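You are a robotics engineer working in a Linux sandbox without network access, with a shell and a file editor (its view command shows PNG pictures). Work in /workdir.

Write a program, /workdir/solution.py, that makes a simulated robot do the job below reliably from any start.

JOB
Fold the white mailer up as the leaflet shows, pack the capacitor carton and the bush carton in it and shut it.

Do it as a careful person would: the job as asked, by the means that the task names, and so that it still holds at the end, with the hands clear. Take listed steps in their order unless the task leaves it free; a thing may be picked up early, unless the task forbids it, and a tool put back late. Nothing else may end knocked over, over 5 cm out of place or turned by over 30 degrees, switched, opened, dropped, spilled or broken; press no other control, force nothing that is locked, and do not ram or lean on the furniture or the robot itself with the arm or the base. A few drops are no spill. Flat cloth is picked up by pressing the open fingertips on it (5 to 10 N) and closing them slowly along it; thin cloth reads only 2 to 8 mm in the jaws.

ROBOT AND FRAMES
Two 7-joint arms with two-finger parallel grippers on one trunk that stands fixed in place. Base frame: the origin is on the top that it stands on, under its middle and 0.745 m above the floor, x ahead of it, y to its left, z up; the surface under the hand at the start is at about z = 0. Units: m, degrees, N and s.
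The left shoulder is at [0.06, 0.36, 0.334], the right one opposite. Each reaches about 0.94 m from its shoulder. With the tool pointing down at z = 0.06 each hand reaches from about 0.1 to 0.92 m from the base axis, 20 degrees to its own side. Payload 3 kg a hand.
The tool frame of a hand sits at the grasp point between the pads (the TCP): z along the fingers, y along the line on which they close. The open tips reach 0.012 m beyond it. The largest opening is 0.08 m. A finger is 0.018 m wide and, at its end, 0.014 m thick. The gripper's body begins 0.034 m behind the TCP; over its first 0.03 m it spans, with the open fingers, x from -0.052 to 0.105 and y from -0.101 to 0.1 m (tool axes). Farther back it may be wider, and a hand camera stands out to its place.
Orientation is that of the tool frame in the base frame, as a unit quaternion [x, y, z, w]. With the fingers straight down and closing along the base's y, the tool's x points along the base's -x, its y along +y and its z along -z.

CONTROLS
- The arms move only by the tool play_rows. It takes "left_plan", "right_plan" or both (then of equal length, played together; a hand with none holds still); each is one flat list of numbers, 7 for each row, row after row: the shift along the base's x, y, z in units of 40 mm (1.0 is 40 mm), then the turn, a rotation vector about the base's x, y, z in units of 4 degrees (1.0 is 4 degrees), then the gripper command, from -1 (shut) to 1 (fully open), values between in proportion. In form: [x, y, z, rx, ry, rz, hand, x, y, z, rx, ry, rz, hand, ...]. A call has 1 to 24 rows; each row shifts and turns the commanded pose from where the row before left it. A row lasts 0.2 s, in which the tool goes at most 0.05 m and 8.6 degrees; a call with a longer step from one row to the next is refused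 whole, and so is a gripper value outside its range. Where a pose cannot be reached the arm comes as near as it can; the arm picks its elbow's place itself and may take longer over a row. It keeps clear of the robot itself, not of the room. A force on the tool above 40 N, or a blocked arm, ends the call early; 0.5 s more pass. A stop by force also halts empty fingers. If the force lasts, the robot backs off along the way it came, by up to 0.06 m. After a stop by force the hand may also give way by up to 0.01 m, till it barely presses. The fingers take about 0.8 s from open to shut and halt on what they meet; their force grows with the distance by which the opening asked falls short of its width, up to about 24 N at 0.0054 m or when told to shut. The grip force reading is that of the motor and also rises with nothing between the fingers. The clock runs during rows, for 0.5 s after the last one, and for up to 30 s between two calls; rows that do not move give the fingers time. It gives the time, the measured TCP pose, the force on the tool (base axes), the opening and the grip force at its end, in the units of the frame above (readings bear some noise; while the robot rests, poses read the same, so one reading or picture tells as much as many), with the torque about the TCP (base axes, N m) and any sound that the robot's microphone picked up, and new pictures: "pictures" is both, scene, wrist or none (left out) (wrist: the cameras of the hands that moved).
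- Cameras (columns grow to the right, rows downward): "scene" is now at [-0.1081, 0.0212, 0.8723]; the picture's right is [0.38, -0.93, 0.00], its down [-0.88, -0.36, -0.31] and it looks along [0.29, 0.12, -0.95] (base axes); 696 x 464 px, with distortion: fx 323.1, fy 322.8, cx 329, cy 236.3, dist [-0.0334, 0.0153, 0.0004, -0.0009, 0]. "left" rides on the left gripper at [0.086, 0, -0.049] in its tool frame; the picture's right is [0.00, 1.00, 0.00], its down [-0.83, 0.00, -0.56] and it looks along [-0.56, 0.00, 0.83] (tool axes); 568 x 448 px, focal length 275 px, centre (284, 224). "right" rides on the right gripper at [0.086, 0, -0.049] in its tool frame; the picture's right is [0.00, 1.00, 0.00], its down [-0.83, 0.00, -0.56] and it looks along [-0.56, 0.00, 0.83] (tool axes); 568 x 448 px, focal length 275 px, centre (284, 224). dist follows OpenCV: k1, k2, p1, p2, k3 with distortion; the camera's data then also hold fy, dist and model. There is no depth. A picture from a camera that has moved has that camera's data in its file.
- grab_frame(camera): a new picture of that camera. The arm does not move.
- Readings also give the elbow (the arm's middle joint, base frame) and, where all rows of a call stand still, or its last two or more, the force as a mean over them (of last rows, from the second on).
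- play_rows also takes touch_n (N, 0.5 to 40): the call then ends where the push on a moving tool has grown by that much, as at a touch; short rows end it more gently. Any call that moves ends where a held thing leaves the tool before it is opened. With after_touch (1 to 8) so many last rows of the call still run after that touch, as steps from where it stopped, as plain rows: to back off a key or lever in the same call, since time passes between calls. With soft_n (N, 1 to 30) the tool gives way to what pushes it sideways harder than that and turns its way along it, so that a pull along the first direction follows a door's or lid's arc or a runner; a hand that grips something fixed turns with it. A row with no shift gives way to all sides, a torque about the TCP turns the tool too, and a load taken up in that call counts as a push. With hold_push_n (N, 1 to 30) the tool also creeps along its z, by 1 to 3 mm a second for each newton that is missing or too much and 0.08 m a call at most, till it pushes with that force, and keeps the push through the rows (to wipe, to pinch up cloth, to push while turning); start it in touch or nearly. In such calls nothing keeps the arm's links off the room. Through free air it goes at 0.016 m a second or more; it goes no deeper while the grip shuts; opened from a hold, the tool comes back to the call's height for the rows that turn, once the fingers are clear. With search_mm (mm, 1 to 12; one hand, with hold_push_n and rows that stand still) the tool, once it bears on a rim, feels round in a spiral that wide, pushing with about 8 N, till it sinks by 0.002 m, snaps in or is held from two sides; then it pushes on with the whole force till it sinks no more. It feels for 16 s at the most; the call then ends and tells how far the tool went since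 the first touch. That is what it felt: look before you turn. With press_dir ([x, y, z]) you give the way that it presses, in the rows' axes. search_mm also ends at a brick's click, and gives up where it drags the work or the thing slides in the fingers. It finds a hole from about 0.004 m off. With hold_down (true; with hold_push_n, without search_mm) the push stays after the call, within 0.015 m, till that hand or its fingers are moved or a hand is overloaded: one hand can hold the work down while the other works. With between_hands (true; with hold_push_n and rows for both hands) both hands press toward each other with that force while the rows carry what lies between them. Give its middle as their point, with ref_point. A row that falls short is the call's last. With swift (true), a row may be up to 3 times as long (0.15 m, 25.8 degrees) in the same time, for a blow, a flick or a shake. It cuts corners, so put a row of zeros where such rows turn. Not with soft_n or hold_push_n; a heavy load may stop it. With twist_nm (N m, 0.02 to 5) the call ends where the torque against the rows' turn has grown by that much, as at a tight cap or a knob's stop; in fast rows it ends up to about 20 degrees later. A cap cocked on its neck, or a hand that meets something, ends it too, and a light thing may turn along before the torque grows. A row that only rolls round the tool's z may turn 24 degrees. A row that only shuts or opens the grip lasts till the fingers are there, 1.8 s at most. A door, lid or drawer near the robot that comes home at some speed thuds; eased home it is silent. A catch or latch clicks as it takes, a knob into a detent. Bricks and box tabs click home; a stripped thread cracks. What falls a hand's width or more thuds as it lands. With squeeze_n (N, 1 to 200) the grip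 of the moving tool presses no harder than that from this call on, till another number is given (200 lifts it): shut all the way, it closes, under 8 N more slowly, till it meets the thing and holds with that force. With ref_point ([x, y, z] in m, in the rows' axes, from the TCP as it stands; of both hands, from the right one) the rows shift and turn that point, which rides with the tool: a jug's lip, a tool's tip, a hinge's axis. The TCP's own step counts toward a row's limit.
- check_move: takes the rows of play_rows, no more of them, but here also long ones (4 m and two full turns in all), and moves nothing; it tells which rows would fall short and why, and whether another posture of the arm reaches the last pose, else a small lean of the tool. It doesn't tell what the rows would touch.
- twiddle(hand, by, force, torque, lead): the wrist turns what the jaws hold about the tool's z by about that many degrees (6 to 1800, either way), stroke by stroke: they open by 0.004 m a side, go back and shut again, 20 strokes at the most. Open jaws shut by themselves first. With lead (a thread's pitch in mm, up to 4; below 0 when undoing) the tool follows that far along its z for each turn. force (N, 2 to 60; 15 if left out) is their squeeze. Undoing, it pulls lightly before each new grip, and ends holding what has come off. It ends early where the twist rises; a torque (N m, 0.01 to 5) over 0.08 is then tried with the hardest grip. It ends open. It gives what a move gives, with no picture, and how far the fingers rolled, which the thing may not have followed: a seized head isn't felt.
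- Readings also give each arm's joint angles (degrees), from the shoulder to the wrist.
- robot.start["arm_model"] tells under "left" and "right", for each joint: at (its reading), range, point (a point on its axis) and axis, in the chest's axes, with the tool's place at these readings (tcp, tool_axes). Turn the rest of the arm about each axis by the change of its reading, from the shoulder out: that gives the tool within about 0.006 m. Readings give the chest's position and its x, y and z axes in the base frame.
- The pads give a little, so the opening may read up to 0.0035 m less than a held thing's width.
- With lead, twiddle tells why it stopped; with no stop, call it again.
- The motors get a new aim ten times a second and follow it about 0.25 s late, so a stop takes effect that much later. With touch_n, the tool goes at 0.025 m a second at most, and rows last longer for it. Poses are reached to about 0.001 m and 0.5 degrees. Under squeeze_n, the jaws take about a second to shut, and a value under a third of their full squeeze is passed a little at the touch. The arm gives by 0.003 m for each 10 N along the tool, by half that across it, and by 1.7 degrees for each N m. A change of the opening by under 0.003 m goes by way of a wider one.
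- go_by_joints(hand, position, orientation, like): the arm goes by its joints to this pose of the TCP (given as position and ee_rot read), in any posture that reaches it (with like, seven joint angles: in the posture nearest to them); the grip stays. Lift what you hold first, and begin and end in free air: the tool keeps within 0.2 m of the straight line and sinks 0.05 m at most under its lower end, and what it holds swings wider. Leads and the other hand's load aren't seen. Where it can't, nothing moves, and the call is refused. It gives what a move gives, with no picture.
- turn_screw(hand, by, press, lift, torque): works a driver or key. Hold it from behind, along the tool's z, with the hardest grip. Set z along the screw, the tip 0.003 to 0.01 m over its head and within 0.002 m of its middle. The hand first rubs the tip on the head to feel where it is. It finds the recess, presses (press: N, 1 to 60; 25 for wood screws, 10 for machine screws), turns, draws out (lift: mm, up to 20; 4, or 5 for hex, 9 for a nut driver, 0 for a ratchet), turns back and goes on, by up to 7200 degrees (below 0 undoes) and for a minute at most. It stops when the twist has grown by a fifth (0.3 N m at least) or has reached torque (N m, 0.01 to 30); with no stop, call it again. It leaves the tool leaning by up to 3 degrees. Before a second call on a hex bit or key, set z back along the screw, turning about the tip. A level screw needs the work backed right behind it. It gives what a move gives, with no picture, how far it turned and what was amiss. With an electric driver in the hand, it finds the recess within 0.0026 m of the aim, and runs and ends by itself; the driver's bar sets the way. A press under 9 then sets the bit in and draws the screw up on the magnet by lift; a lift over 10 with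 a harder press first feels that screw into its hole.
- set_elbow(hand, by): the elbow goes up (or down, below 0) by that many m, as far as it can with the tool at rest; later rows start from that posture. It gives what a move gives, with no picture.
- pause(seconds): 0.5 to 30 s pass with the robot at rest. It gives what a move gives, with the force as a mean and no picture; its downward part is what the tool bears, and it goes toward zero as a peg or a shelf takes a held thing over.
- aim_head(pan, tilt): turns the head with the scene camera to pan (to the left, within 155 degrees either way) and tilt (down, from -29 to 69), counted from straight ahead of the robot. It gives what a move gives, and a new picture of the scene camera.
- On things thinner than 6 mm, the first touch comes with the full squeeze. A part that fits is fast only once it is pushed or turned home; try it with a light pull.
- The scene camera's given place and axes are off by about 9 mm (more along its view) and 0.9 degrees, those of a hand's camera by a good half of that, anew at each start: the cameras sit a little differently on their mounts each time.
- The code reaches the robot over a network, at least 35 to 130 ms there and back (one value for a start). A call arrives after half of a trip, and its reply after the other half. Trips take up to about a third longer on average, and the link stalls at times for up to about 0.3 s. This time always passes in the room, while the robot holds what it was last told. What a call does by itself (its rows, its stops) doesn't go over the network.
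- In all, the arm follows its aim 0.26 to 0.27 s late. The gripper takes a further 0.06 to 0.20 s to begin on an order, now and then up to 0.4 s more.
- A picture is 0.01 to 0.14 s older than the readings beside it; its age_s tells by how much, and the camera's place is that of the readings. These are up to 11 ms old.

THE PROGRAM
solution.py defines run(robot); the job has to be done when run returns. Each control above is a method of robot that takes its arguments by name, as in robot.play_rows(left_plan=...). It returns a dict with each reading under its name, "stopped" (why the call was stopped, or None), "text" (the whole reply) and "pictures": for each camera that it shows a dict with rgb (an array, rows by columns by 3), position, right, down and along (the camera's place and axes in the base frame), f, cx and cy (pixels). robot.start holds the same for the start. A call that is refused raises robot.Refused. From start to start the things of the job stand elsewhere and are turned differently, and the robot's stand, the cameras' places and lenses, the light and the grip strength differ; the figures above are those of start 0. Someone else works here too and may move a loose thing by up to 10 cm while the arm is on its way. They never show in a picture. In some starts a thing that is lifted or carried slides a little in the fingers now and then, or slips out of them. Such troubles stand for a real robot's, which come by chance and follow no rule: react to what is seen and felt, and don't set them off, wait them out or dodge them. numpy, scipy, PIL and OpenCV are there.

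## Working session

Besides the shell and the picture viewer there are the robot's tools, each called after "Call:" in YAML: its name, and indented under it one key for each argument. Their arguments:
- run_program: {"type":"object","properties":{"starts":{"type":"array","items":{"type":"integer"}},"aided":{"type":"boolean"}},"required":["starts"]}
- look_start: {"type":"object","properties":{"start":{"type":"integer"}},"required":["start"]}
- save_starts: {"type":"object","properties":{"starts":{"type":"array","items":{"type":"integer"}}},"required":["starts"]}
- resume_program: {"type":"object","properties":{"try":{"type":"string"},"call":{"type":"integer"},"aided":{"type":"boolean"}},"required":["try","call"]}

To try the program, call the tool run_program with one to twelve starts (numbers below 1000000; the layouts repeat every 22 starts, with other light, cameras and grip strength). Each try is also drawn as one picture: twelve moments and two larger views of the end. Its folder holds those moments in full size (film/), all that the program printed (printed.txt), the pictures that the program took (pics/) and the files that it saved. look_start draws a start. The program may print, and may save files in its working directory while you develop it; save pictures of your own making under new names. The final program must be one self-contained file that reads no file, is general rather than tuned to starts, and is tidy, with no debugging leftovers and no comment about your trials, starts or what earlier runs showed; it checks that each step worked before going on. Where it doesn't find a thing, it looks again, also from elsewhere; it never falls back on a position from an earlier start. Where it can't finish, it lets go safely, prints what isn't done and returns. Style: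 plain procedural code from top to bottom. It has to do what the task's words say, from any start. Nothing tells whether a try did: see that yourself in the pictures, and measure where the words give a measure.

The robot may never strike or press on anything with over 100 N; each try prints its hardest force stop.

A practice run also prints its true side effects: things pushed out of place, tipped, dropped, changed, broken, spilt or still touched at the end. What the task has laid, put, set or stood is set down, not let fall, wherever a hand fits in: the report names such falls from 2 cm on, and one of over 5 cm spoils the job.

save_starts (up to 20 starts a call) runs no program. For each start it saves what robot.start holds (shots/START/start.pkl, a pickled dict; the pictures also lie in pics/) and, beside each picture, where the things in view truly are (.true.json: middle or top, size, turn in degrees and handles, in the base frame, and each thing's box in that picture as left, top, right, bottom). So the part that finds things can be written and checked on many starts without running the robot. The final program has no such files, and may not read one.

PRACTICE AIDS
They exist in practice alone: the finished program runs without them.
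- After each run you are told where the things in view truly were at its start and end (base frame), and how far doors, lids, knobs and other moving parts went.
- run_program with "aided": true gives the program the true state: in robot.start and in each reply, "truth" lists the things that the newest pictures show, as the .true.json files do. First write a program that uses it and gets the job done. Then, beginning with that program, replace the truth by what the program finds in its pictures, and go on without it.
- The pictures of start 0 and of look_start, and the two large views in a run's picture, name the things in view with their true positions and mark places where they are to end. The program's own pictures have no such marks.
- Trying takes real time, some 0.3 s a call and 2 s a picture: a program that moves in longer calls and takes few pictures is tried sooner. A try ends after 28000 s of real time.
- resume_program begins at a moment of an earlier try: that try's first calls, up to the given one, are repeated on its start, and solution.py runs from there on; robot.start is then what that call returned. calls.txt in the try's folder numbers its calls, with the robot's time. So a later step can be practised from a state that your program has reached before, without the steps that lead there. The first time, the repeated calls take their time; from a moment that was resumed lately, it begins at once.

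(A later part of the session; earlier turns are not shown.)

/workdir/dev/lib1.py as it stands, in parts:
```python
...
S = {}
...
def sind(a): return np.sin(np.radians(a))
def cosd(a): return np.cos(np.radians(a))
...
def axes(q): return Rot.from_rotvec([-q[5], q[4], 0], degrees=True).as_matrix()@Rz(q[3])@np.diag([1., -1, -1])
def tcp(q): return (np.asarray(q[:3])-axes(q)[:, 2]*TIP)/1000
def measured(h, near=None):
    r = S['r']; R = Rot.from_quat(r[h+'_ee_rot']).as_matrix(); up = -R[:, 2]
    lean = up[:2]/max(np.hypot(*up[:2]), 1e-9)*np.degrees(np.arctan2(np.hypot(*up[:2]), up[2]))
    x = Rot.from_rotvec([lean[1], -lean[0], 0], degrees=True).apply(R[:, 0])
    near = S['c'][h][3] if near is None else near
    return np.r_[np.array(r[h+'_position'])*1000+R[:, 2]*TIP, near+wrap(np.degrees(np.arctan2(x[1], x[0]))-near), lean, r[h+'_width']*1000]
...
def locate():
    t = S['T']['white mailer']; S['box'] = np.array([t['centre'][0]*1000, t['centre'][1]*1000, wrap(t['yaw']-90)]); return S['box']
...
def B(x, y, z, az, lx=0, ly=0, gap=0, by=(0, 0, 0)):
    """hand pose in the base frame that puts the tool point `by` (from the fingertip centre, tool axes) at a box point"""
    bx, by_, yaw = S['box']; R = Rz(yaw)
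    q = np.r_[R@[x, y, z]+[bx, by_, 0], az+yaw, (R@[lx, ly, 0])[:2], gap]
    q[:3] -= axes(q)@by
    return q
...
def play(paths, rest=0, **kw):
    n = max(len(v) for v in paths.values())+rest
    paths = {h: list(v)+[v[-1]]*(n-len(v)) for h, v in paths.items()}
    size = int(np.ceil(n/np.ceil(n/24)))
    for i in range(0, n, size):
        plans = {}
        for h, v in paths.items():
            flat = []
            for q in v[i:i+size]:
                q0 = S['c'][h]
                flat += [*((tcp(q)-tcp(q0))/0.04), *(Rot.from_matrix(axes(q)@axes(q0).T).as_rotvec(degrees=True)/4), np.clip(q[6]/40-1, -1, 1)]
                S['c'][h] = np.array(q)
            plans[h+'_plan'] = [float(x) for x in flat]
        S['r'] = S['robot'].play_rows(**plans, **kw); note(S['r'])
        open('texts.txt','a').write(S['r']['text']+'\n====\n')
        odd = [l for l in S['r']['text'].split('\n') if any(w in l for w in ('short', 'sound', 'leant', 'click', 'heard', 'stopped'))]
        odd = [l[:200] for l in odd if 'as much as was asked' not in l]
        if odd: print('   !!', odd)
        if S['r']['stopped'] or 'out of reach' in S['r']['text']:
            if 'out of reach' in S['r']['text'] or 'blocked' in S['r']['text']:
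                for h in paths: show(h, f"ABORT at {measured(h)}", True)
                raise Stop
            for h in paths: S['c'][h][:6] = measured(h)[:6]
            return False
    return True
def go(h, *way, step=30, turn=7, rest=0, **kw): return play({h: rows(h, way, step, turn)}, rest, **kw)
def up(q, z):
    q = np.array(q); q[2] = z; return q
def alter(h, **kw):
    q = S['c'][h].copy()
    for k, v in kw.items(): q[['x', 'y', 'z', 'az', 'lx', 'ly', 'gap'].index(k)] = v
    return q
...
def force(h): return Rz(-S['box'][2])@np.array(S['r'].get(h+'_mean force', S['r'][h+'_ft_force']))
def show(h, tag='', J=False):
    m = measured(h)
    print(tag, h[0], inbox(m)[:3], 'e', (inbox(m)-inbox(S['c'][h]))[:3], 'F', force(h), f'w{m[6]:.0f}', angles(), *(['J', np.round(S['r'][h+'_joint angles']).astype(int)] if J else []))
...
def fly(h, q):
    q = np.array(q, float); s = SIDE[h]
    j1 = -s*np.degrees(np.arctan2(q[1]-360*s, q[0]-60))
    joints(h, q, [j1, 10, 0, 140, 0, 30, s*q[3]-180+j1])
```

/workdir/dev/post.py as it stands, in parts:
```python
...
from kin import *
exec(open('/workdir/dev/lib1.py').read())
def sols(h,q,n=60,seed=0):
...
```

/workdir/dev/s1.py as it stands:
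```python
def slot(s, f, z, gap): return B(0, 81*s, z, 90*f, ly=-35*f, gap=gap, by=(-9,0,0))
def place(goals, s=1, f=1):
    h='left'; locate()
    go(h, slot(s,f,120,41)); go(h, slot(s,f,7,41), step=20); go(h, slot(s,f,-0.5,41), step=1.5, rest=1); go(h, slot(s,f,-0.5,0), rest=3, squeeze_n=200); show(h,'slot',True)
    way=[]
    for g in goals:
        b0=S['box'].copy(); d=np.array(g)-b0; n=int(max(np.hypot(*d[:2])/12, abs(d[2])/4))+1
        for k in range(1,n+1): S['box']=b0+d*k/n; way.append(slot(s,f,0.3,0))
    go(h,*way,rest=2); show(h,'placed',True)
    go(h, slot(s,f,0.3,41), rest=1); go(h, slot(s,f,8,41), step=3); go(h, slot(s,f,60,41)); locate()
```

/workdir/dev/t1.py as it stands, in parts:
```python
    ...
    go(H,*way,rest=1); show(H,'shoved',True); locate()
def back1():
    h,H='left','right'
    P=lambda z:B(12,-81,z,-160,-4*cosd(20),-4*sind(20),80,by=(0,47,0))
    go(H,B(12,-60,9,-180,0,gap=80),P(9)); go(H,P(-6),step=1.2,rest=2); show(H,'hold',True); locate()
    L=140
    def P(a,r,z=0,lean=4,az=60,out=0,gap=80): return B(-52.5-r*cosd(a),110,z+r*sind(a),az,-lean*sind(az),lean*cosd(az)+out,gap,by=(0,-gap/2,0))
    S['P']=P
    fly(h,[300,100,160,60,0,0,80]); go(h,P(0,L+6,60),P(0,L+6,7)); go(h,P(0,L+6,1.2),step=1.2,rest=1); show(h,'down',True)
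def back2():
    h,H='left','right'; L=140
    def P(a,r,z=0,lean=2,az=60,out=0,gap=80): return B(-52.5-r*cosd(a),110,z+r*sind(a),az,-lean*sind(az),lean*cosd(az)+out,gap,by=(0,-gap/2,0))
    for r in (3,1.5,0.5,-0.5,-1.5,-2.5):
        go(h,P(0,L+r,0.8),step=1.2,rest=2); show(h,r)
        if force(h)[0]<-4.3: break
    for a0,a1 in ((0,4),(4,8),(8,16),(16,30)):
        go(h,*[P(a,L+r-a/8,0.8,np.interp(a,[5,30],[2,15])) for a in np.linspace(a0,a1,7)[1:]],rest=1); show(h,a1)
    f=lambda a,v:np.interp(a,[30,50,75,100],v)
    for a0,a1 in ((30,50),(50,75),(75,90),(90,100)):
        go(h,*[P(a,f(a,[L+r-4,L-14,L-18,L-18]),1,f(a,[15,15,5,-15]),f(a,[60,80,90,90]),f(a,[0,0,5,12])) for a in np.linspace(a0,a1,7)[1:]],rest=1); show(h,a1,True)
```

Call:
run_program:
  starts: [0]
  aided: true

```text
start 0: the program ran to its end; ended at 131 s after 54 calls; force stops 0; side effects: spares mailer is still touched; spares mailer left side is still touched; spares mailer left inner is still touched; picture: runs/056_start0/film.png
truly, at the start (base frame, m): white mailer middle [0.19, -0.055, 0.002], turned 111.0 degrees; capacitor carton middle [0.035, 0.228, 0.009], turned -47.0 degrees; white mailer inside top [0.187, -0.057, 0.003], turned 111.0 degrees; bush carton middle [0.17, 0.215, 0.009], turned -129.0 degrees; mailer leaflet middle [0.495, -0.199, 0.133], turned -80.0 degrees; yellow t-shirt middle [0.311, 0.308, 0.032], its own corners (two of the hem, then the upper outer ends) [[0.29, 0.365, 0.001], [0.337, 0.315, 0.001], [0.301, 0.202, 0.004], [0.275, 0.28, 0.001]], the middle of its top edge [0.278, 0.293, 0.059], 18% lying open; switch base leaflet middle [0.579, 0.662, 0.468], turned -90.0 degrees; green shorts middle [0.601, 0.264, 0.031],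 its own corners (two of the hem, then the upper outer ends) [[0.638, 0.233, 0.001], [0.675, 0.33, 0.002], [0.484, 0.33, 0.002], [0.559, 0.211, 0.002]], the middle of its top edge [0.5, 0.178, 0.001], 22% lying open; white mailer left front ear middle [0.304, -0.127, 0.002], turned to -0.0 degrees (shut 90.0, open 0.0); white mailer front wall middle [0.267, -0.026, 0.002], turned to 0.0 degrees (shut 90.0, open 0.0); white mailer right front ear middle [0.227, 0.075, 0.002], turned to -0.0 degrees (shut 90.0, open 0.0); white mailer left outer wall middle [0.233, -0.165, 0.002], turned to -0.0 degrees (shut 90.0, open 0.0); white mailer left wall top middle [0.245, -0.196, 0.002], turned to 0.0 degrees (shut 90.0, open 0.0); white mailer left inner wall middle [0.256, -0.226, 0.002], turned to 0.0 degrees (shut 90.0, open 0.0)
truly, at the end (base frame, m): white mailer middle [0.296, -0.111, 0.002], turned 90.0 degrees; capacitor carton middle [0.035, 0.228, 0.009], turned -47.0 degrees; white mailer inside top [0.292, -0.111, 0.003], turned 90.0 degrees; bush carton middle [0.17, 0.215, 0.009], turned -129.0 degrees; white mailer left outer wall middle [0.297, -0.229, 0.002], turned to 0.0 degrees (shut 90.0, open 0.0); white mailer left wall top middle [0.297, -0.261, 0.002], turned to -0.4 degrees (shut 90.0, open 0.0); white mailer left front ear middle [0.36, -0.218, 0.027], turned to 0.1 degrees (shut 90.0, open 0.0); white mailer left inner wall middle [0.297, -0.294, 0.002], turned to 0.4 degrees (shut 90.0, open 0.0); white mailer left back ear middle [0.216, -0.219, 0.002], turned to 0.1 degrees (shut 90.0, open 0.0); white mailer right front ear middle [0.36, -0.002, 0.027], turned to 0.1 degrees (shut 90.0, open 0.0); white mailer right outer wall middle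 [0.296, 0.007, 0.002], turned to 0.0 degrees (shut 90.0, open 0.0); white mailer front wall middle [0.36, -0.11, 0.028], turned to 66.8 degrees (shut 90.0, open 0.0); white mailer right wall top middle [0.296, 0.04, 0.002], turned to 0.0 degrees (shut 90.0, open 0.0); white mailer right inner wall middle [0.296, 0.073, 0.002], turned to -0.0 degrees (shut 90.0, open 0.0); white mailer right back ear middle [0.216, -0.003, 0.002], turned to 0.2 degrees (shut 90.0, open 0.0); white mailer back wall middle [0.214, -0.111, 0.002], turned to -0.0 degrees (shut 90.0, open 0.0)
truly, parts that move: white mailer left front ear turns from 90 (shut) to 0 (open) degrees: -0 at the start, -0 to 0.1 on the way, 0.1 at the end; white mailer front wall turns from 90 (shut) to 0 (open) degrees: 0 at the start, 0 to 128 on the way, 66.8 at the end; white mailer right front ear turns from 90 (shut) to 0 (open) degrees: -0 at the start, -0 to 0.1 on the way, 0.1 at the end; white mailer left outer wall turns from 90 (shut) to 0 (open) degrees: -0 at the start, -0 to -0 on the way, 0 at the end; white mailer left wall top turns from 90 (shut) to 0 (open) degrees: 0 at the start, -0.4 to 0 on the way, -0.4 at the end; white mailer left inner wall turns from 90 (shut) to 0 (open) degrees: 0 at the start, 0 to 0.4 on the way, 0.4 at the end; white mailer right outer wall turns from 90 (shut) to 0 (open) degrees: -0 at the start, -0 to 0.3 on the way, 0 at the end; white mailer right wall top turns from 90 (shut) to 0 (open) degrees: 0 at the start, 0 to 0 on the way, 0 at the end
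69.3] e [-0.1 -0.7 -0.7] F [ 0.8 -0.3 -1. ] w0 F=76 |+ |- @[ 194. -112.    2.] 0 tilt 0
unloaded r [-38.4  27.2   5.4] e [-0.4 -0.8 -0.6] F [-0.8  0.   0.3] w80 F=76 |+ |- @[ 193. -112.    2.] 0 tilt 0
near r [30.4  0.6  6.4] e [0.4 0.6 0.4] F [ 0.2  0.  -0.2] w80 F=76 |+ |- @[ 193. -112.    2.] 0 tilt 0
at r [42.7  0.9  5.9] e [0.2 0.9 0.9] F [-0.7 -0.2 -0.5] w80 F=76 |+ |- @[ 193. -112.    2.] 0 tilt 0
shoved r [42.5 -0.3  5.1] e [-0.  -0.3  0.1] F [ 0.4 -0.7  0.9] w80 F=67 |+ |- @[ 296. -111.    2.] 0 tilt 0 J [ 47  20  -2 157  15   3  30]
hold r [  28.1 -126.6    3.2] e [-0.  -1.4  9.2] F [-2.5 -6.3 29.3] w80 F=67 |+ |- @[ 296. -111.    2.] 0 tilt 0 J [ 26  18   0 172   0 -14   5]
down l [-164.1   90.     9.9] e [-0.1 -0.1  5.9] F [-0.6  0.5  0.2] w80 F=67 |+ |- @[ 296. -111.    2.] 0 tilt 0 J [ 72  20   0 154 -43   4  -5]
3 l [-160.8   90.7    7.7] e [0.1 0.7 5.5] F [ 0.4  0.2 -0.2] w80 F=67 |+ |- @[ 296. -111.    2.] 0 tilt 0
1.5 l [-159.7   90.     7.4] e [-0.3  0.   5.2] F [-0.1  0.3 -0.2] w80 F=67 |+ |- @[ 296. -111.    2.] 0 tilt 0
0.5 l [-158.6   90.5    7.3] e [-0.2  0.5  5.1] F [ 0.1 -0.2  0.2] w80 F=67 |+ |- @[ 296. -111.    2.] 0 tilt 0
-0.5 l [-158.2   89.5    7.4] e [-0.8 -0.5  5.2] F [ 0.1 -0.2  0.1] w80 F=67 |+ |- @[ 296. -111.    2.] 0 tilt 0
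-1.5 l [-156.9   90.     7.5] e [-0.5  0.   5.3] F [-0.1  0.1 -0.3] w80 F=67 |+ |- @[ 296. -111.    2.] 0 tilt 0
-2.5 l [-155.9   90.1    7.4] e [-0.5  0.1  5.2] F [-0.1 -0.1  0.4] w80 F=67 |+ |- @[ 296. -111.    2.] 0 tilt 0
4 l [-155.6   90.2   16. ] e [-1.1  0.2  4.3] F [0.1 0.6 0.1] w80 F=67 |+ |- @[ 296. -111.    2.] 0 tilt 0
8 l [-153.    89.8   27.4] e [ 0.1 -0.2  5.1] F [ 0.4  0.6 -0.3] w80 F=67 |+ |- @[ 296. -111.    2.] 0 tilt 0
16 l [-148.4   90.    49.3] e [ 0.1 -0.2  5.8] F [ 0.1 -0.1  0.3] w80 F=67 |+ |- @[ 296. -111.    2.] 0 tilt 0
30 l [-134.7   89.5   83.7] e [ 0.1 -1.2  5.7] F [-0.8 -0.1  0.3] w80 F=67 |+ |- @[ 296. -111.    2.] 0 tilt 0
50 l [-95.4 103.5 113.2] e [0.  0.3 5.4] F [-0.1 -0.4 -0.1] w80 F=67 |+ |- @[ 296. -111.    2.] 0 tilt 0 J [ 71  -2  -3 159 -43  19   9]
75 l [-43.7 111.  128.6] e [0.5 0.9 6.3] F [-0.9  1.3  0.6] w80 F=67 |+ |- @[ 296. -111.    2.] 0 tilt 0 J [ 71  -3 -10 159  -9  17 -21]
90 l [-13.3 109.4 123.8] e [-0.5 -0.2  5.6] F [0.2 0.5 0.5] w80 F=67 |+ |- @[ 296. -111.    2.] 0 tilt 0 J [ 72   1 -14 153  28  24 -58]
100 l [  7.  108.8 116.9] e [-0.4 -0.1  6. ] F [ 0.7 -0.6 -0.8] w80 F=67 |+ |- @[ 296. -111.    2.] 0 tilt 0 J [ 68   5 -15 148  40  33 -72]
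```

```bash
cd /workdir; cat runs/056_start0/calls.txt | awk '{printf "%s:%s:%s ", $1,$2,substr($4,1,2)}' | cut -c330-; python3 - <<'E'
t=open('/workdir/runs/056_start0/texts.txt').read().split('====\n')
print(len(t))
for k in (-17,-16): print(t[k][:700]); print('..')
E
```

```text
:86.1:pl 33:87.2:pl 34:89.2:pl 35:94.0:pl 36:95.7:pl 37:99.3:pl 38:103.2:go 39:105.7:pl 40:107.5:pl 41:109.3:pl 42:110.6:pl 43:111.8:pl 44:112.9:pl 45:114.1:pl 46:115.2:pl 47:117.2:pl 48:119.2:pl 49:121.1:pl 50:123.1:pl 51:125.0:pl 52:127.0:pl 53:128.9:pl 54:130.9:pl 
48
time_s: 105.7
left_position: [0.1326, -0.0196, 0.0235]
left_ee_rot: [0.866, 0.499, 0.018, 0.03]
left_ft_force: [0.8, -0.6, -0.4]
left_wrist_torque: [-0.01, 0.0, 0.0]
left_width: 0.0799
left_finger_force: 0.0
left_joint angles: [71.4, 20.0, 0.4, 154.0, -42.6, 4.1, -5.9]
left_elbow: [0.1192, 0.1854, 0.6032]
right_position: [0.3234, -0.2378, 0.0155]
right_ee_rot: [-0.174, 0.984, 0.007, 0.033]
right_ft_force: [-3.6, -5.3, 29.8]
right_wrist_torque: [0.01, 0.35, 0.01]
right_width: 0.0798
right_finger_force: 0.1
right_joint angles: [25.6, 18.2, -0.4, 172.2, 0.4, -14.3, 4.8]
right_elbow: [0.2196, -0.2845, 0.6086]
left joints allow a turn about the tool's z of: [130.0, 0.0]
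chest position: [-0.0001, 
..
time_s: 107.5
left_position: [0.1312, -0.0206, 0.0222]
left_ee_rot: [0.866, 0.499, 0.017, 0.03]
left_ft_force: [-0.6, 0.5, 0.2]
left_wrist_torque: [-0.02, 0.02, 0.04]
left_width: 0.0799
left_finger_force: 0.1
left_joint angles: [72.0, 20.4, -0.1, 153.8, -42.9, 3.9, -5.4]
left_elbow: [0.119, 0.1828, 0.6031]
right_position: [0.3234, -0.2378, 0.0155]
right_ee_rot: [-0.174, 0.984, 0.007, 0.033]
right_ft_force: [-1.8, -6.8, 28.8]
right_wrist_torque: [-0.06, 0.24, 0.06]
right_width: 0.0798
right_finger_force: 0.1
right_joint angles: [25.6, 18.2, -0.4, 172.3, 0.4, -14.3, 4.8]
right_elbow: [0.2196, -0.2845, 0.6086]
left joints allow a turn about the tool's z of: [130.0, 0.0]
chest position: [-0.0001
..
```

```bash
cd /workdir; python3 - <<'E'
t=open('/workdir/runs/056_start0/texts.txt').read().split('====\n')
for k in (-16,-15): print(t[k][680:]); print('..')
E
```

```text
t position: [-0.0001, 0.0001, 0.3341]
chest axes: [[1.0, 0.0, 0.0003], [0.0, 1.0, -0.0002], [-0.0003, 0.0002, 1.0]]
head pan, tilt: [22.2, 71.7]

..
0.6067]
left joints allow a turn about the tool's z of: [220.0, -10.0]
chest position: [-0.0001, 0.0001, 0.3341]
chest axes: [[1.0, 0.0, 0.0003], [0.0, 1.0, -0.0002], [-0.0003, 0.0002, 1.0]]
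head pan, tilt: [22.2, 71.7]

..
```

```bash
cd /workdir; python3 - <<'E'
s=open('dev/lib1.py').read()
s=s.replace("""            return False
    return True""","""            return False
    for h in paths:
        e = measured(h)[:3]-S['c'][h][:3]
        if np.linalg.norm(e) > 3+np.linalg.norm(force(h))/1.5: print('   resync', h, e); S['c'][h][:3] += e
    return True""")
s+='''def can(h, *way):
    q0 = S['c'][h]; flat = []
    for q in way:
        q = np.array(q, float)
        flat += [*((tcp(q)-tcp(q0))/0.04), *(Rot.from_matrix(axes(q)@axes(q0).T).as_rotvec(degrees=True)/4), np.clip(q[6]/40-1, -1, 1)]; q0 = q
    t = S['robot'].check_move(**{h+'_plan': [float(v) for v in flat]})['text']; S['why'] = t
    return 'short by' not in t
def limit(f, good, bad, n=6):
    for k in range(n):
        m = (good+bad)/2
        if f(m): good = m
        else: bad = m
    return round(good)
'''
open('dev/lib1.py','w').write(s)
E
cat dev/lib1.py dev/s1.py dev/s2.py dev/t1.py > solution.py; cat >> solution.py <<'E'
def main():
    h='left'; S['box']=np.zeros(3)
    for z,lean in ((1,2),(30,2),(30,12),(70,15)):
      for az in (30,45,60,90):
        P=lambda x,y:B(x,y,z,az,-lean*sind(az),lean*cosd(az),80,by=(0,-40,0))
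        print(z,lean,az,[limit(lambda x:can(h,P(180,y),P(x,y)),150,22) for y in (-40,0,30,60)])
    print(S['why'])
E
```

```text
(no output)
```

Call:
resume_program:
  try: "056_start0"
  call: 38
  aided: true

```text
start 0: the program ran to its end; ended at 119 s after 385 calls; force stops 0; side effects: spares mailer is still touched; spares mailer left side is still touched; spares mailer left inner is still touched; picture: runs/057_start0/film.png
truly, at the start (base frame, m): white mailer middle [0.19, -0.055, 0.002], turned 111.0 degrees; capacitor carton middle [0.035, 0.228, 0.009], turned -47.0 degrees; white mailer inside top [0.187, -0.057, 0.003], turned 111.0 degrees; bush carton middle [0.17, 0.215, 0.009], turned -129.0 degrees; mailer leaflet middle [0.495, -0.199, 0.133], turned -80.0 degrees; yellow t-shirt middle [0.311, 0.308, 0.032], its own corners (two of the hem, then the upper outer ends) [[0.29, 0.365, 0.001], [0.337, 0.315, 0.001], [0.301, 0.202, 0.004], [0.275, 0.28, 0.001]], the middle of its top edge [0.278, 0.293, 0.059], 18% lying open; switch base leaflet middle [0.579, 0.662, 0.468], turned -90.0 degrees; green shorts middle [0.601, 0.264, 0.031], its own corners (two of the hem, then the upper outer ends) [[0.638, 0.233, 0.001], [0.675, 0.33, 0.002], [0.484, 0.33, 0.002], [0.559, 0.211, 0.002]], the middle of its top edge [0.5, 0.178, 0.001], 22% lying open; white mailer left front ear middle [0.304, -0.127, 0.002], turned to -0.0 degrees (shut 90.0, open 0.0); white mailer front wall middle [0.267, -0.026, 0.002], turned to 0.0 degrees (shut 90.0, open 0.0); white mailer right front ear middle [0.227, 0.075, 0.002], turned to -0.0 degrees (shut 90.0, open 0.0); white mailer left outer wall middle [0.233, -0.165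, 0.002], turned to -0.0 degrees (shut 90.0, open 0.0); white mailer left wall top middle [0.245, -0.196, 0.002], turned to 0.0 degrees (shut 90.0, open 0.0); white mailer left inner wall middle [0.256, -0.226, 0.002], turned to 0.0 degrees (shut 90.0, open 0.0)
truly, at the end (base frame, m): white mailer middle [0.296, -0.111, 0.002], turned 90.0 degrees; capacitor carton middle [0.035, 0.228, 0.009], turned -47.0 degrees; white mailer inside top [0.292, -0.111, 0.003], turned 90.0 degrees; bush carton middle [0.17, 0.215, 0.009], turned -129.0 degrees; white mailer left outer wall middle [0.297, -0.229, 0.002], turned to 0.0 degrees (shut 90.0, open 0.0); white mailer left wall top middle [0.297, -0.261, 0.002], turned to -0.3 degrees (shut 90.0, open 0.0); white mailer left front ear middle [0.36, -0.218, 0.027], turned to 0.1 degrees (shut 90.0, open 0.0); white mailer left inner wall middle [0.297, -0.294, 0.002], turned to 0.3 degrees (shut 90.0, open 0.0); white mailer left back ear middle [0.216, -0.219, 0.002], turned to 0.1 degrees (shut 90.0, open 0.0); white mailer front wall middle [0.36, -0.11, 0.028], turned to 66.8 degrees (shut 90.0, open 0.0); white mailer back wall middle [0.214, -0.111, 0.002], turned to -0.0 degrees (shut 90.0, open 0.0); white mailer right inner wall middle [0.296, 0.072, 0.002], turned to -0.0 degrees (shut 90.0, open 0.0); mailer leaflet middle [0.495, -0.199, 0.133], turned -80.0 degrees; white mailer right wall top middle [0.296, 0.04, 0.002], turned to 0.0 degrees (shut 90.0, open 0.0); white mailer right front ear middle [0.36, -0.003, 0.027], turned to 0.1 degrees (shut 90.0, open 0.0); white mailer left lid wing middle [0.134, -0.21, 0.002], turned to 0.0 degrees (shut 90.0, open 0.0)
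truly, parts that move: white mailer left front ear turns from 90 (shut) to 0 (open) degrees: -0 at the start, -0 to 0.1 on the way, 0.1 at the end; white mailer front wall turns from 90 (shut) to 0 (open) degrees: 0 at the start, 0 to 128 on the way, 66.8 at the end; white mailer right front ear turns from 90 (shut) to 0 (open) degrees: -0 at the start, -0 to 0.1 on the way, 0.1 at the end; white mailer left outer wall turns from 90 (shut) to 0 (open) degrees: -0 at the start, -0 to -0 on the way, 0 at the end; white mailer left wall top turns from 90 (shut) to 0 (open) degrees: 0 at the start, -0.3 to 0 on the way, -0.3 at the end; white mailer left inner wall turns from 90 (shut) to 0 (open) degrees: 0 at the start, 0 to 0.3 on the way, 0.3 at the end; white mailer right outer wall turns from 90 (shut) to 0 (open) degrees: -0 at the start, -0 to 0.3 on the way, 0 at the end; white mailer right wall top turns from 90 (shut) to 0 (open) degrees: 0 at the start, 0 to 0 on the way, 0 at the end
1 2 30 [94, 84, 64, 62]
1 2 45 [102, 96, 68, 54]
1 2 60 [104, 108, 90, 42]
1 2 90 [102, 112, 108, 88]
30 2 30 [150, 58, 62, 64]
30 2 45 [86, 72, 44, 54]
30 2 60 [88, 90, 52, 42]
30 2 90 [84, 94, 90, 24]
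30 12 30 [82, 58, 72, 64]
30 12 45 [96, 72, 58, 58]
30 12 60 [102, 96, 52, 48]
30 12 90 [94, 108, 102, 24]
70 15 30 [112, 42, 52, 42]
70 15 45 [78, 52, 42, 36]
70 15 60 [84, 84, 30, 28]
70 15 90 [32, 94, 88, 24]
every row is in reach
```

```bash
cd /workdir; python3 - <<'E'
s=open('dev/t1.py').read()
s=s[:s.index("    L=140\n")]
s+='''def back2():
    h,H='left','right'; L=140
    def P(a,r,z=0,lean=2,az=40,out=0,gap=80): return B(-52.5-r*cosd(a),110,z+r*sind(a),az,-lean*sind(az),lean*cosd(az)+out,gap,by=(0,-gap/2,0))
    fly(h,[300,100,160,40,0,0,80]); go(h,P(0,L+11,60),P(0,L+11,7)); go(h,P(0,L+11,1.2),step=1.2,rest=1); show(h,'down',True)
    for r in (6,5,4,3,2,1,0):
        go(h,P(0,L+r,0.8),step=1.2,rest=2); show(h,r)
        if force(h)[0]<-4.3: break
    for a0,a1 in ((0,4),(4,8),(8,16),(16,30)):
        go(h,*[P(a,L+r-a/8,0.8,np.interp(a,[5,30],[2,15])) for a in np.linspace(a0,a1,7)[1:]],rest=1); show(h,a1)
    f=lambda a,v:np.interp(a,[30,50,75,100],v)
    for a0,a1 in ((30,50),(50,75),(75,90),(90,100)):
        go(h,*[P(a,f(a,[L+r-4,L-14,L-18,L-18]),1,f(a,[15,15,5,-15]),f(a,[40,70,90,90]),f(a,[0,0,5,12])) for a in np.linspace(a0,a1,7)[1:]],rest=1); show(h,a1)
'''
open('dev/t1.py','w').write(s)
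E
cat dev/lib1.py dev/s1.py dev/s2.py dev/t1.py > solution.py; cat >> solution.py <<'E'
def main():
    back2()
E
```

```text
(no output)
```

Call:
resume_program:
  try: "056_start0"
  call: 38
  aided: true

```text
start 0: the program ran to its end; ended at 128 s after 13 calls; force stops 0; side effects: spares mailer is still touched; spares mailer left side is still touched; spares mailer left inner is still touched; picture: runs/058_start0/film.png
truly, at the start (base frame, m): white mailer middle [0.19, -0.055, 0.002], turned 111.0 degrees; capacitor carton middle [0.035, 0.228, 0.009], turned -47.0 degrees; white mailer inside top [0.187, -0.057, 0.003], turned 111.0 degrees; bush carton middle [0.17, 0.215, 0.009], turned -129.0 degrees; mailer leaflet middle [0.495, -0.199, 0.133], turned -80.0 degrees; yellow t-shirt middle [0.311, 0.308, 0.032], its own corners (two of the hem, then the upper outer ends) [[0.29, 0.365, 0.001], [0.337, 0.315, 0.001], [0.301, 0.202, 0.004], [0.275, 0.28, 0.001]], the middle of its top edge [0.278, 0.293, 0.059], 18% lying open; switch base leaflet middle [0.579, 0.662, 0.468], turned -90.0 degrees; green shorts middle [0.601, 0.264, 0.031], its own corners (two of the hem, then the upper outer ends) [[0.638, 0.233, 0.001], [0.675, 0.33, 0.002], [0.484, 0.33, 0.002], [0.559, 0.211, 0.002]], the middle of its top edge [0.5, 0.178, 0.001], 22% lying open; white mailer left front ear middle [0.304, -0.127, 0.002], turned to -0.0 degrees (shut 90.0, open 0.0); white mailer front wall middle [0.267, -0.026, 0.002], turned to 0.0 degrees (shut 90.0, open 0.0); white mailer right front ear middle [0.227, 0.075, 0.002], turned to -0.0 degrees (shut 90.0, open 0.0); white mailer left outer wall middle [0.233, -0.165, 0.002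], turned to -0.0 degrees (shut 90.0, open 0.0); white mailer left wall top middle [0.245, -0.196, 0.002], turned to 0.0 degrees (shut 90.0, open 0.0); white mailer left inner wall middle [0.256, -0.226, 0.002], turned to 0.0 degrees (shut 90.0, open 0.0)
truly, at the end (base frame, m): white mailer middle [0.297, -0.11, 0.002], turned 90.0 degrees; capacitor carton middle [0.035, 0.228, 0.009], turned -47.0 degrees; white mailer inside top [0.293, -0.11, 0.003], turned 90.0 degrees; bush carton middle [0.17, 0.215, 0.009], turned -129.0 degrees; white mailer left outer wall middle [0.297, -0.228, 0.002], turned to 0.0 degrees (shut 90.0, open 0.0); white mailer left wall top middle [0.297, -0.261, 0.002], turned to -0.4 degrees (shut 90.0, open 0.0); white mailer left front ear middle [0.361, -0.218, 0.027], turned to 0.1 degrees (shut 90.0, open 0.0); white mailer left inner wall middle [0.297, -0.293, 0.002], turned to 0.4 degrees (shut 90.0, open 0.0); white mailer right front ear middle [0.361, -0.003, 0.027], turned to 0.1 degrees (shut 90.0, open 0.0); white mailer left back ear middle [0.216, -0.218, 0.002], turned to 0.3 degrees (shut 90.0, open 0.0); white mailer right outer wall middle [0.297, 0.008, 0.002], turned to 0.0 degrees (shut 90.0, open 0.0); white mailer right wall top middle [0.298, 0.041, 0.002], turned to 0.0 degrees (shut 90.0, open 0.0); white mailer front wall middle [0.361, -0.11, 0.028], turned to 66.8 degrees (shut 90.0, open 0.0); white mailer right inner wall middle [0.298, 0.073, 0.002], turned to -0.0 degrees (shut 90.0, open 0.0); white mailer right back ear middle [0.217, -0.002, 0.002], turned to 0.2 degrees (shut 90.0, open 0.0); white mailer back wall middle [0.215, -0.11, 0.002], turned to -0.0 degrees (shut 90.0, open 0.0)
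truly, parts that move: white mailer left front ear turns from 90 (shut) to 0 (open) degrees: -0 at the start, -0 to 0.1 on the way, 0.1 at the end; white mailer front wall turns from 90 (shut) to 0 (open) degrees: 0 at the start, 0 to 66.8 on the way, 66.8 at the end; white mailer right front ear turns from 90 (shut) to 0 (open) degrees: -0 at the start, -0 to 0.1 on the way, 0.1 at the end; white mailer left outer wall turns from 90 (shut) to 0 (open) degrees: -0 at the start, -0 to 0.3 on the way, 0 at the end; white mailer left wall top turns from 90 (shut) to 0 (open) degrees: 0 at the start, -0.4 to 0 on the way, -0.4 at the end; white mailer left inner wall turns from 90 (shut) to 0 (open) degrees: 0 at the start, 0 to 0.4 on the way, 0.4 at the end; white mailer left back ear turns from 90 (shut) to 0 (open) degrees: 0.1 at the start, 0.1 to 0.3 on the way, 0.3 at the end; white mailer back wall turns from 90 (shut) to 0 (open) degrees: -0 at the start, -0 to 2.1 on the way, -0 at the end
down l [-176.5   79.6    2.1] e [ 1.3  0.2 -0.5] F [0.6 0.4 0.2] w80 F=67 |+ |- @[ 296. -111.    2.] 0 tilt 0 J [ 75  22   1 153 -26   3 -38]
6 l [-173.6   79.8    1.7] e [-0.8  0.4 -0.5] F [-4.8  0.1  3. ] w80 F=67 |+ |- @[ 296. -111.    2.] 0 tilt 0
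4 l [-172.    80.3   10.9] e [-0.1  0.9 -1.4] F [-2.3  0.8 -0.5] w80 F=67 B=2 lid=1 |+ w=2 |- @[ 297. -110.    2.] 0 tilt 0
8 l [-170.2   79.1   23.1] e [ 0.2 -0.3 -0.3] F [-0.1  0.  -0.4] w80 F=67 |+ w=1 |- @[ 297. -110.    2.] 0 tilt 0
16 l [-165.1   78.8   45.4] e [ 0.4 -0.8 -0.5] F [-1.1  0.9  0.3] w80 F=67 |+ w=1 |- @[ 297. -110.    2.] 0 tilt 0
30 l [-150.3   80.6   80.9] e [ 0.5  0.2 -1.4] F [-0.7  0.  -0.8] w80 F=67 |+ w=1 |- @[ 297. -110.    2.] 0 tilt 0
50 l [-97.4  97.4 106.3] e [-0.2  0.7 -1.6] F [ 0.  -1.   0.5] w80 F=67 |+ w=1 |- @[ 297. -110.    2.] 0 tilt 0
75 l [-43.3 110.5 121.3] e [ 0.9  0.3 -1. ] F [ 0.2  0.6 -0.9] w80 F=67 |+ |- @[ 297. -110.    2.] 0 tilt 0
90 l [-11.3 109.7 117.6] e [ 1.5  0.1 -0.6] F [-0.2 -0.5  0.2] w80 F=67 |+ |- @[ 297. -110.    2.] 0 tilt 0
100 l [  8.  107.6 110.6] e [ 0.7 -1.4 -0.3] F [0.4 0.6 0.4] w80 F=67 |+ |- @[ 297. -110.    2.] 0 tilt 0
```

```bash
cd /workdir; python3 - <<'E'
s=open('dev/t1.py').read()
s=s[:s.index("def back1")]
s+='''def press(H,x,y,az,z0=9):
    P=lambda z:B(x,y,z,az,4*cosd(az),4*sind(az),80)
    go(H,alter(H,z=max(z0,S['c'][H][2])),step=4); go(H,P(z0)); go(H,P(9)); go(H,P(-6),step=1.2,rest=2); show(H,'hold'); locate()
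def back1():
    h,H='left','right'; L=140
    press(H,10,-25,-150)
    def P(a,r,z=0,lean=2,az=40,out=0,gap=80): return B(-52.5-r*cosd(a),110,z+r*sind(a),az,-lean*sind(az),lean*cosd(az)+out,gap,by=(0,-gap/2,0))
    fly(h,[260,150,200,40,0,0,80]); go(h,[170,60,150,40,0,0,80],P(0,L+11,90),P(0,L+11,7)); go(h,P(0,L+11,1.2),step=1.2,rest=1); show(h,'down',True)
    for r in (6,5,4,3,2,1,0):
        go(h,P(0,L+r,0.8),step=1.2,rest=2); show(h,r)
        if force(h)[0]<-7.5: break
    for a0,a1 in ((0,4),(4,8),(8,16),(16,30),(30,42)):
        go(h,*[P(a,L+r-a/8,0.8,np.interp(a,[5,30],[2,15])) for a in np.linspace(a0,a1,7)[1:]],rest=1); show(h,a1)
    go(h,*[P(a,L+r-a/8,0.8,np.interp(a,[5,30],[2,15])) for a in (35,28,21,14)],rest=1); show(h,'eased')
    press(H,28,-126,-160)
    f=lambda a,v:np.interp(a,[14,30,50,75,100],v)
    for a0,a1 in ((14,30),(30,50),(50,75),(75,90),(90,100)):
        go(h,*[P(a,f(a,[L+r-2,L-8,L-14,L-18,L-18]),1,f(a,[7,15,15,5,-15]),f(a,[40,45,70,90,90]),f(a,[0,0,0,5,12])) for a in np.linspace(a0,a1,7)[1:]],rest=1); show(h,a1)
'''
open('dev/t1.py','w').write(s)
E
cat dev/lib1.py dev/s1.py dev/s2.py dev/t1.py > solution.py; cat >> solution.py <<'E'
def main():
    back1()
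E
```

```text
(no output)
```

Call:
resume_program:
  try: "056_start0"
  call: 35
  aided: true

```text
start 0: the program ran to its end; ended at 108 s after 7 calls; force stops 0; side effects: spares mailer is still touched; picture: runs/059_start0/film.png
truly, at the start (base frame, m): white mailer middle [0.19, -0.055, 0.002], turned 111.0 degrees; capacitor carton middle [0.035, 0.228, 0.009], turned -47.0 degrees; white mailer inside top [0.187, -0.057, 0.003], turned 111.0 degrees; bush carton middle [0.17, 0.215, 0.009], turned -129.0 degrees; mailer leaflet middle [0.495, -0.199, 0.133], turned -80.0 degrees; yellow t-shirt middle [0.311, 0.308, 0.032], its own corners (two of the hem, then the upper outer ends) [[0.29, 0.365, 0.001], [0.337, 0.315, 0.001], [0.301, 0.202, 0.004], [0.275, 0.28, 0.001]], the middle of its top edge [0.278, 0.293, 0.059], 18% lying open; switch base leaflet middle [0.579, 0.662, 0.468], turned -90.0 degrees; green shorts middle [0.601, 0.264, 0.031], its own corners (two of the hem, then the upper outer ends) [[0.638, 0.233, 0.001], [0.675, 0.33, 0.002], [0.484, 0.33, 0.002], [0.559, 0.211, 0.002]], the middle of its top edge [0.5, 0.178, 0.001], 22% lying open; white mailer left front ear middle [0.304, -0.127, 0.002], turned to -0.0 degrees (shut 90.0, open 0.0); white mailer front wall middle [0.267, -0.026, 0.002], turned to 0.0 degrees (shut 90.0, open 0.0); white mailer right front ear middle [0.227, 0.075, 0.002], turned to -0.0 degrees (shut 90.0, open 0.0); white mailer left outer wall middle [0.233, -0.165, 0.002], turned to -0.0 degrees (shut 90.0, open 0.0); white mailer left wall top middle [0.245, -0.196, 0.002], turned to 0.0 degrees (shut 90.0, open 0.0); white mailer left inner wall middle [0.256, -0.226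, 0.002], turned to 0.0 degrees (shut 90.0, open 0.0)
truly, at the end (base frame, m): white mailer middle [0.296, -0.111, 0.002], turned 90.0 degrees; capacitor carton middle [0.035, 0.228, 0.009], turned -47.0 degrees; white mailer inside top [0.292, -0.111, 0.003], turned 90.0 degrees; white mailer front wall middle [0.36, -0.11, 0.028], turned to 66.8 degrees (shut 90.0, open 0.0); white mailer left outer wall middle [0.297, -0.229, 0.002], turned to 0.0 degrees (shut 90.0, open 0.0); white mailer back wall middle [0.214, -0.111, 0.002], turned to 0.0 degrees (shut 90.0, open 0.0); white mailer left front ear middle [0.36, -0.218, 0.027], turned to 0.1 degrees (shut 90.0, open 0.0); white mailer left back ear middle [0.216, -0.219, 0.002], turned to 0.1 degrees (shut 90.0, open 0.0); white mailer right lid wing middle [0.133, -0.013, 0.002], turned to 0.2 degrees (shut 90.0, open 0.0); white mailer right outer wall middle [0.296, 0.007, 0.002], turned to 0.0 degrees (shut 90.0, open 0.0); white mailer right front ear middle [0.36, -0.003, 0.027], turned to 0.1 degrees (shut 90.0, open 0.0); white mailer left inner wall middle [0.297, -0.294, 0.002], turned to -0.0 degrees (shut 90.0, open 0.0); white mailer lid middle [0.134, -0.111, 0.002], turned to 0.1 degrees (shut 90.0, open 0.0); white mailer left lid wing middle [0.134, -0.21, 0.002], turned to 0.1 degrees (shut 90.0, open 0.0); white mailer tuck flap middle [0.057, -0.111, 0.002], turned to 0.0 degrees (shut 90.0, open 0.0); mailer leaflet middle [0.495, -0.199, 0.133], turned -80.0 degrees
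truly, parts that move: white mailer left front ear turns from 90 (shut) to 0 (open) degrees: -0 at the start, -0 to 0.1 on the way, 0.1 at the end; white mailer front wall turns from 90 (shut) to 0 (open) degrees: 0 at the start, 0 to 128 on the way, 66.8 at the end; white mailer right front ear turns from 90 (shut) to 0 (open) degrees: -0 at the start, -0 to 0.1 on the way, 0.1 at the end; white mailer left outer wall turns from 90 (shut) to 0 (open) degrees: -0 at the start, -0 to -0 on the way, 0 at the end; white mailer left wall top turns from 90 (shut) to 0 (open) degrees: 0 at the start, 0 to 0 on the way, 0 at the end; white mailer left inner wall turns from 90 (shut) to 0 (open) degrees: 0 at the start, 0 to 0 on the way, -0 at the end; white mailer right outer wall turns from 90 (shut) to 0 (open) degrees: -0 at the start, -0 to 0.3 on the way, 0 at the end; white mailer right wall top turns from 90 (shut) to 0 (open) degrees: 0 at the start, 0 to 0 on the way, 0 at the end
hold r [ 10.2 -25.1   2.8] e [ 0.2 -0.1  8.8] F [-2.9 -7.1 28.1] w80 F=67 |+ |- @[ 296. -111.    2.] 0 tilt 0
   !! ['left hand out of reach, approached as far as the arm can: row 9 (row 9: the arm would meet the other arm; short by 0.024 m and 0.0 degrees)']
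ABORT at [139.    6.1 115.   40.2  -0.9   0.7  79.9] l [-157.   117.1  115. ] e [ 20.8  37.7 106.6] F [ 0.8 -0.3 -0.6] w80 F=67 |+ |- @[ 296. -111.    2.] 0 tilt 0 J [ 59  -6  20 164   4  22 -65]
```

```bash
cd /workdir; cat dev/lib1.py dev/s1.py dev/s2.py dev/t1.py > solution.py; cat >> solution.py <<'E'
def main():
    h,H='left','right'; L=140
    go(H,B(28,-126,15,-160,gap=80))
    def P(a,r,z=0,lean=2,az=40,out=0,gap=80): return B(-52.5-r*cosd(a),110,z+r*sind(a),az,-lean*sind(az),lean*cosd(az)+out,gap,by=(0,-gap/2,0))
    go(h,P(0,L+11,90))
    for tag,q in (('a0 gap80',P(0,L+4,5)),('a30 gap80',P(30,L,0,12)),('a30 gap80 az70',P(30,L,0,12,70)),('a30 gap20',P(30,L,0,12,gap=20)),('a0 gap20',P(0,L-4,12,gap=20))):
        go(h,q); print(tag)
        for az in (-180,-160,-140,-120):
            print('  ',az,[limit(lambda y:can(H,B(x,-126,12,az,gap=80),B(x,y,3,az,gap=80)),-126,34,5) for x in (0,25)])
E
```

```text
(no output)
```

Call:
resume_program:
  try: "056_start0"
  call: 38
  aided: true

```text
start 0: the program ran to its end; ended at 121 s after 208 calls; force stops 0; side effects: none; picture: runs/060_start0/film.png
truly, at the start (base frame, m): white mailer middle [0.19, -0.055, 0.002], turned 111.0 degrees; capacitor carton middle [0.035, 0.228, 0.009], turned -47.0 degrees; white mailer inside top [0.187, -0.057, 0.003], turned 111.0 degrees; bush carton middle [0.17, 0.215, 0.009], turned -129.0 degrees; mailer leaflet middle [0.495, -0.199, 0.133], turned -80.0 degrees; yellow t-shirt middle [0.311, 0.308, 0.032], its own corners (two of the hem, then the upper outer ends) [[0.29, 0.365, 0.001], [0.337, 0.315, 0.001], [0.301, 0.202, 0.004], [0.275, 0.28, 0.001]], the middle of its top edge [0.278, 0.293, 0.059], 18% lying open; switch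 base leaflet middle [0.579, 0.662, 0.468], turned -90.0 degrees; green shorts middle [0.601, 0.264, 0.031], its own corners (two of the hem, then the upper outer ends) [[0.638, 0.233, 0.001], [0.675, 0.33, 0.002], [0.484, 0.33, 0.002], [0.559, 0.211, 0.002]], the middle of its top edge [0.5, 0.178, 0.001], 22% lying open; white mailer left front ear middle [0.304, -0.127, 0.002], turned to -0.0 degrees (shut 90.0, open 0.0); white mailer front wall middle [0.267, -0.026, 0.002], turned to 0.0 degrees (shut 90.0, open 0.0); white mailer right front ear middle [0.227, 0.075, 0.002], turned to -0.0 degrees (shut 90.0, open 0.0); white mailer left outer wall middle [0.233, -0.165, 0.002], turned to -0.0 degrees (shut 90.0, open 0.0); white mailer left wall top middle [0.245, -0.196, 0.002], turned to 0.0 degrees (shut 90.0, open 0.0); white mailer left inner wall middle [0.256, -0.226, 0.002], turned to 0.0 degrees (shut 90.0, open 0.0)
truly, at the end (base frame, m): white mailer middle [0.296, -0.11, 0.002], turned 90.0 degrees; capacitor carton middle [0.035, 0.228, 0.009], turned -47.0 degrees; white mailer inside top [0.292, -0.11, 0.003], turned 90.0 degrees; bush carton middle [0.17, 0.215, 0.009], turned -129.0 degrees; white mailer right lid wing middle [0.133, -0.012, 0.002], turned to 0.2 degrees (shut 90.0, open 0.0); white mailer left outer wall middle [0.297, -0.228, 0.002], turned to -0.0 degrees (shut 90.0, open 0.0); white mailer left wall top middle [0.297, -0.261, 0.002], turned to -0.2 degrees (shut 90.0, open 0.0); white mailer left front ear middle [0.36, -0.218, 0.027], turned to 0.1 degrees (shut 90.0, open 0.0); white mailer left inner wall middle [0.297, -0.293, 0.002], turned to 0.2 degrees (shut 90.0, open 0.0); white mailer right back ear middle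 [0.215, -0.003, 0.002], turned to 0.2 degrees (shut 90.0, open 0.0); white mailer lid middle [0.134, -0.111, 0.002], turned to 0.1 degrees (shut 90.0, open 0.0); white mailer left back ear middle [0.216, -0.219, 0.002], turned to 0.1 degrees (shut 90.0, open 0.0); white mailer tuck flap middle [0.057, -0.111, 0.002], turned to 0.0 degrees (shut 90.0, open 0.0); white mailer front wall middle [0.36, -0.11, 0.028], turned to 66.8 degrees (shut 90.0, open 0.0); white mailer back wall middle [0.214, -0.111, 0.002], turned to -0.0 degrees (shut 90.0, open 0.0); mailer leaflet middle [0.495, -0.199, 0.133], turned -80.0 degrees
truly, parts that move: white mailer left front ear turns from 90 (shut) to 0 (open) degrees: -0 at the start, -0 to 0.1 on the way, 0.1 at the end; white mailer front wall turns from 90 (shut) to 0 (open) degrees: 0 at the start, 0 to 66.8 on the way, 66.8 at the end; white mailer right front ear turns from 90 (shut) to 0 (open) degrees: -0 at the start, -0 to 0.1 on the way, 0.1 at the end; white mailer left outer wall turns from 90 (shut) to 0 (open) degrees: -0 at the start, -0 to -0 on the way, -0 at the end; white mailer left wall top turns from 90 (shut) to 0 (open) degrees: 0 at the start, -0.3 to 0 on the way, -0.2 at the end; white mailer left inner wall turns from 90 (shut) to 0 (open) degrees: 0 at the start, 0 to 0.3 on the way, 0.2 at the end; white mailer left back ear turns from 90 (shut) to 0 (open) degrees: 0.1 at the start, 0.1 to 0.1 on the way, 0.1 at the end; white mailer back wall turns from 90 (shut) to 0 (open) degrees: -0 at the start, -0 to -0 on the way, -0 at the end
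   resync right [-0.3  0.9 -9.1]
a0 gap80
   -180 [29, 29]
   -160 [29, 29]
   -140 [29, 29]
   -120 [29, 29]
a30 gap80
   -180 [29, 29]
   -160 [29, 29]
   -140 [29, 29]
   -120 [29, 29]
a30 gap80 az70
   -180 [29, 29]
   -160 [29, 29]
   -140 [29, 29]
   -120 [29, 29]
a30 gap20
   -180 [29, 29]
   -160 [29, 29]
   -140 [29, 29]
   -120 [29, 29]
a0 gap20
   -180 [29, 29]
   -160 [29, 29]
   -140 [29, 29]
   -120 [29, 29]
```

```bash
cd /workdir
cat dev/lib1.py dev/s1.py dev/s2.py dev/t1.py > solution.py; cat >> solution.py <<'E'
def main():
    h,H='left','right'; L=140
    go(H,B(28,-126,25,-160,gap=80)); go(H,B(28,-126,15,-160,gap=80))
    def P(a,r,z=0,lean=2,az=40,out=0,gap=80): return B(-52.5-r*cosd(a),110,z+r*sind(a),az,-lean*sind(az),lean*cosd(az)+out,gap,by=(0,-gap/2,0))
    go(h,P(0,L+11,90)); go(h,P(0,L+4,5))
    print(can(H,B(0,-126,12,-180,gap=80),B(0,30,3,-180,gap=80)),S['why'])
    print(can(H,B(0,-126,12,-180,gap=80),B(-150,60,3,-180,gap=80)),S['why'])
    go(H,B(15,-126,12,-150,gap=80)); go(H,B(15,30,12,-150,gap=80),step=8); show(H,'got',True)
    go(h,P(15,L,0,8),P(30,L,0,12),step=8); show(h,30,True); go(h,P(45,L,0,12),step=8); show(h,45,True)
E
```

```text
(no output)
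```

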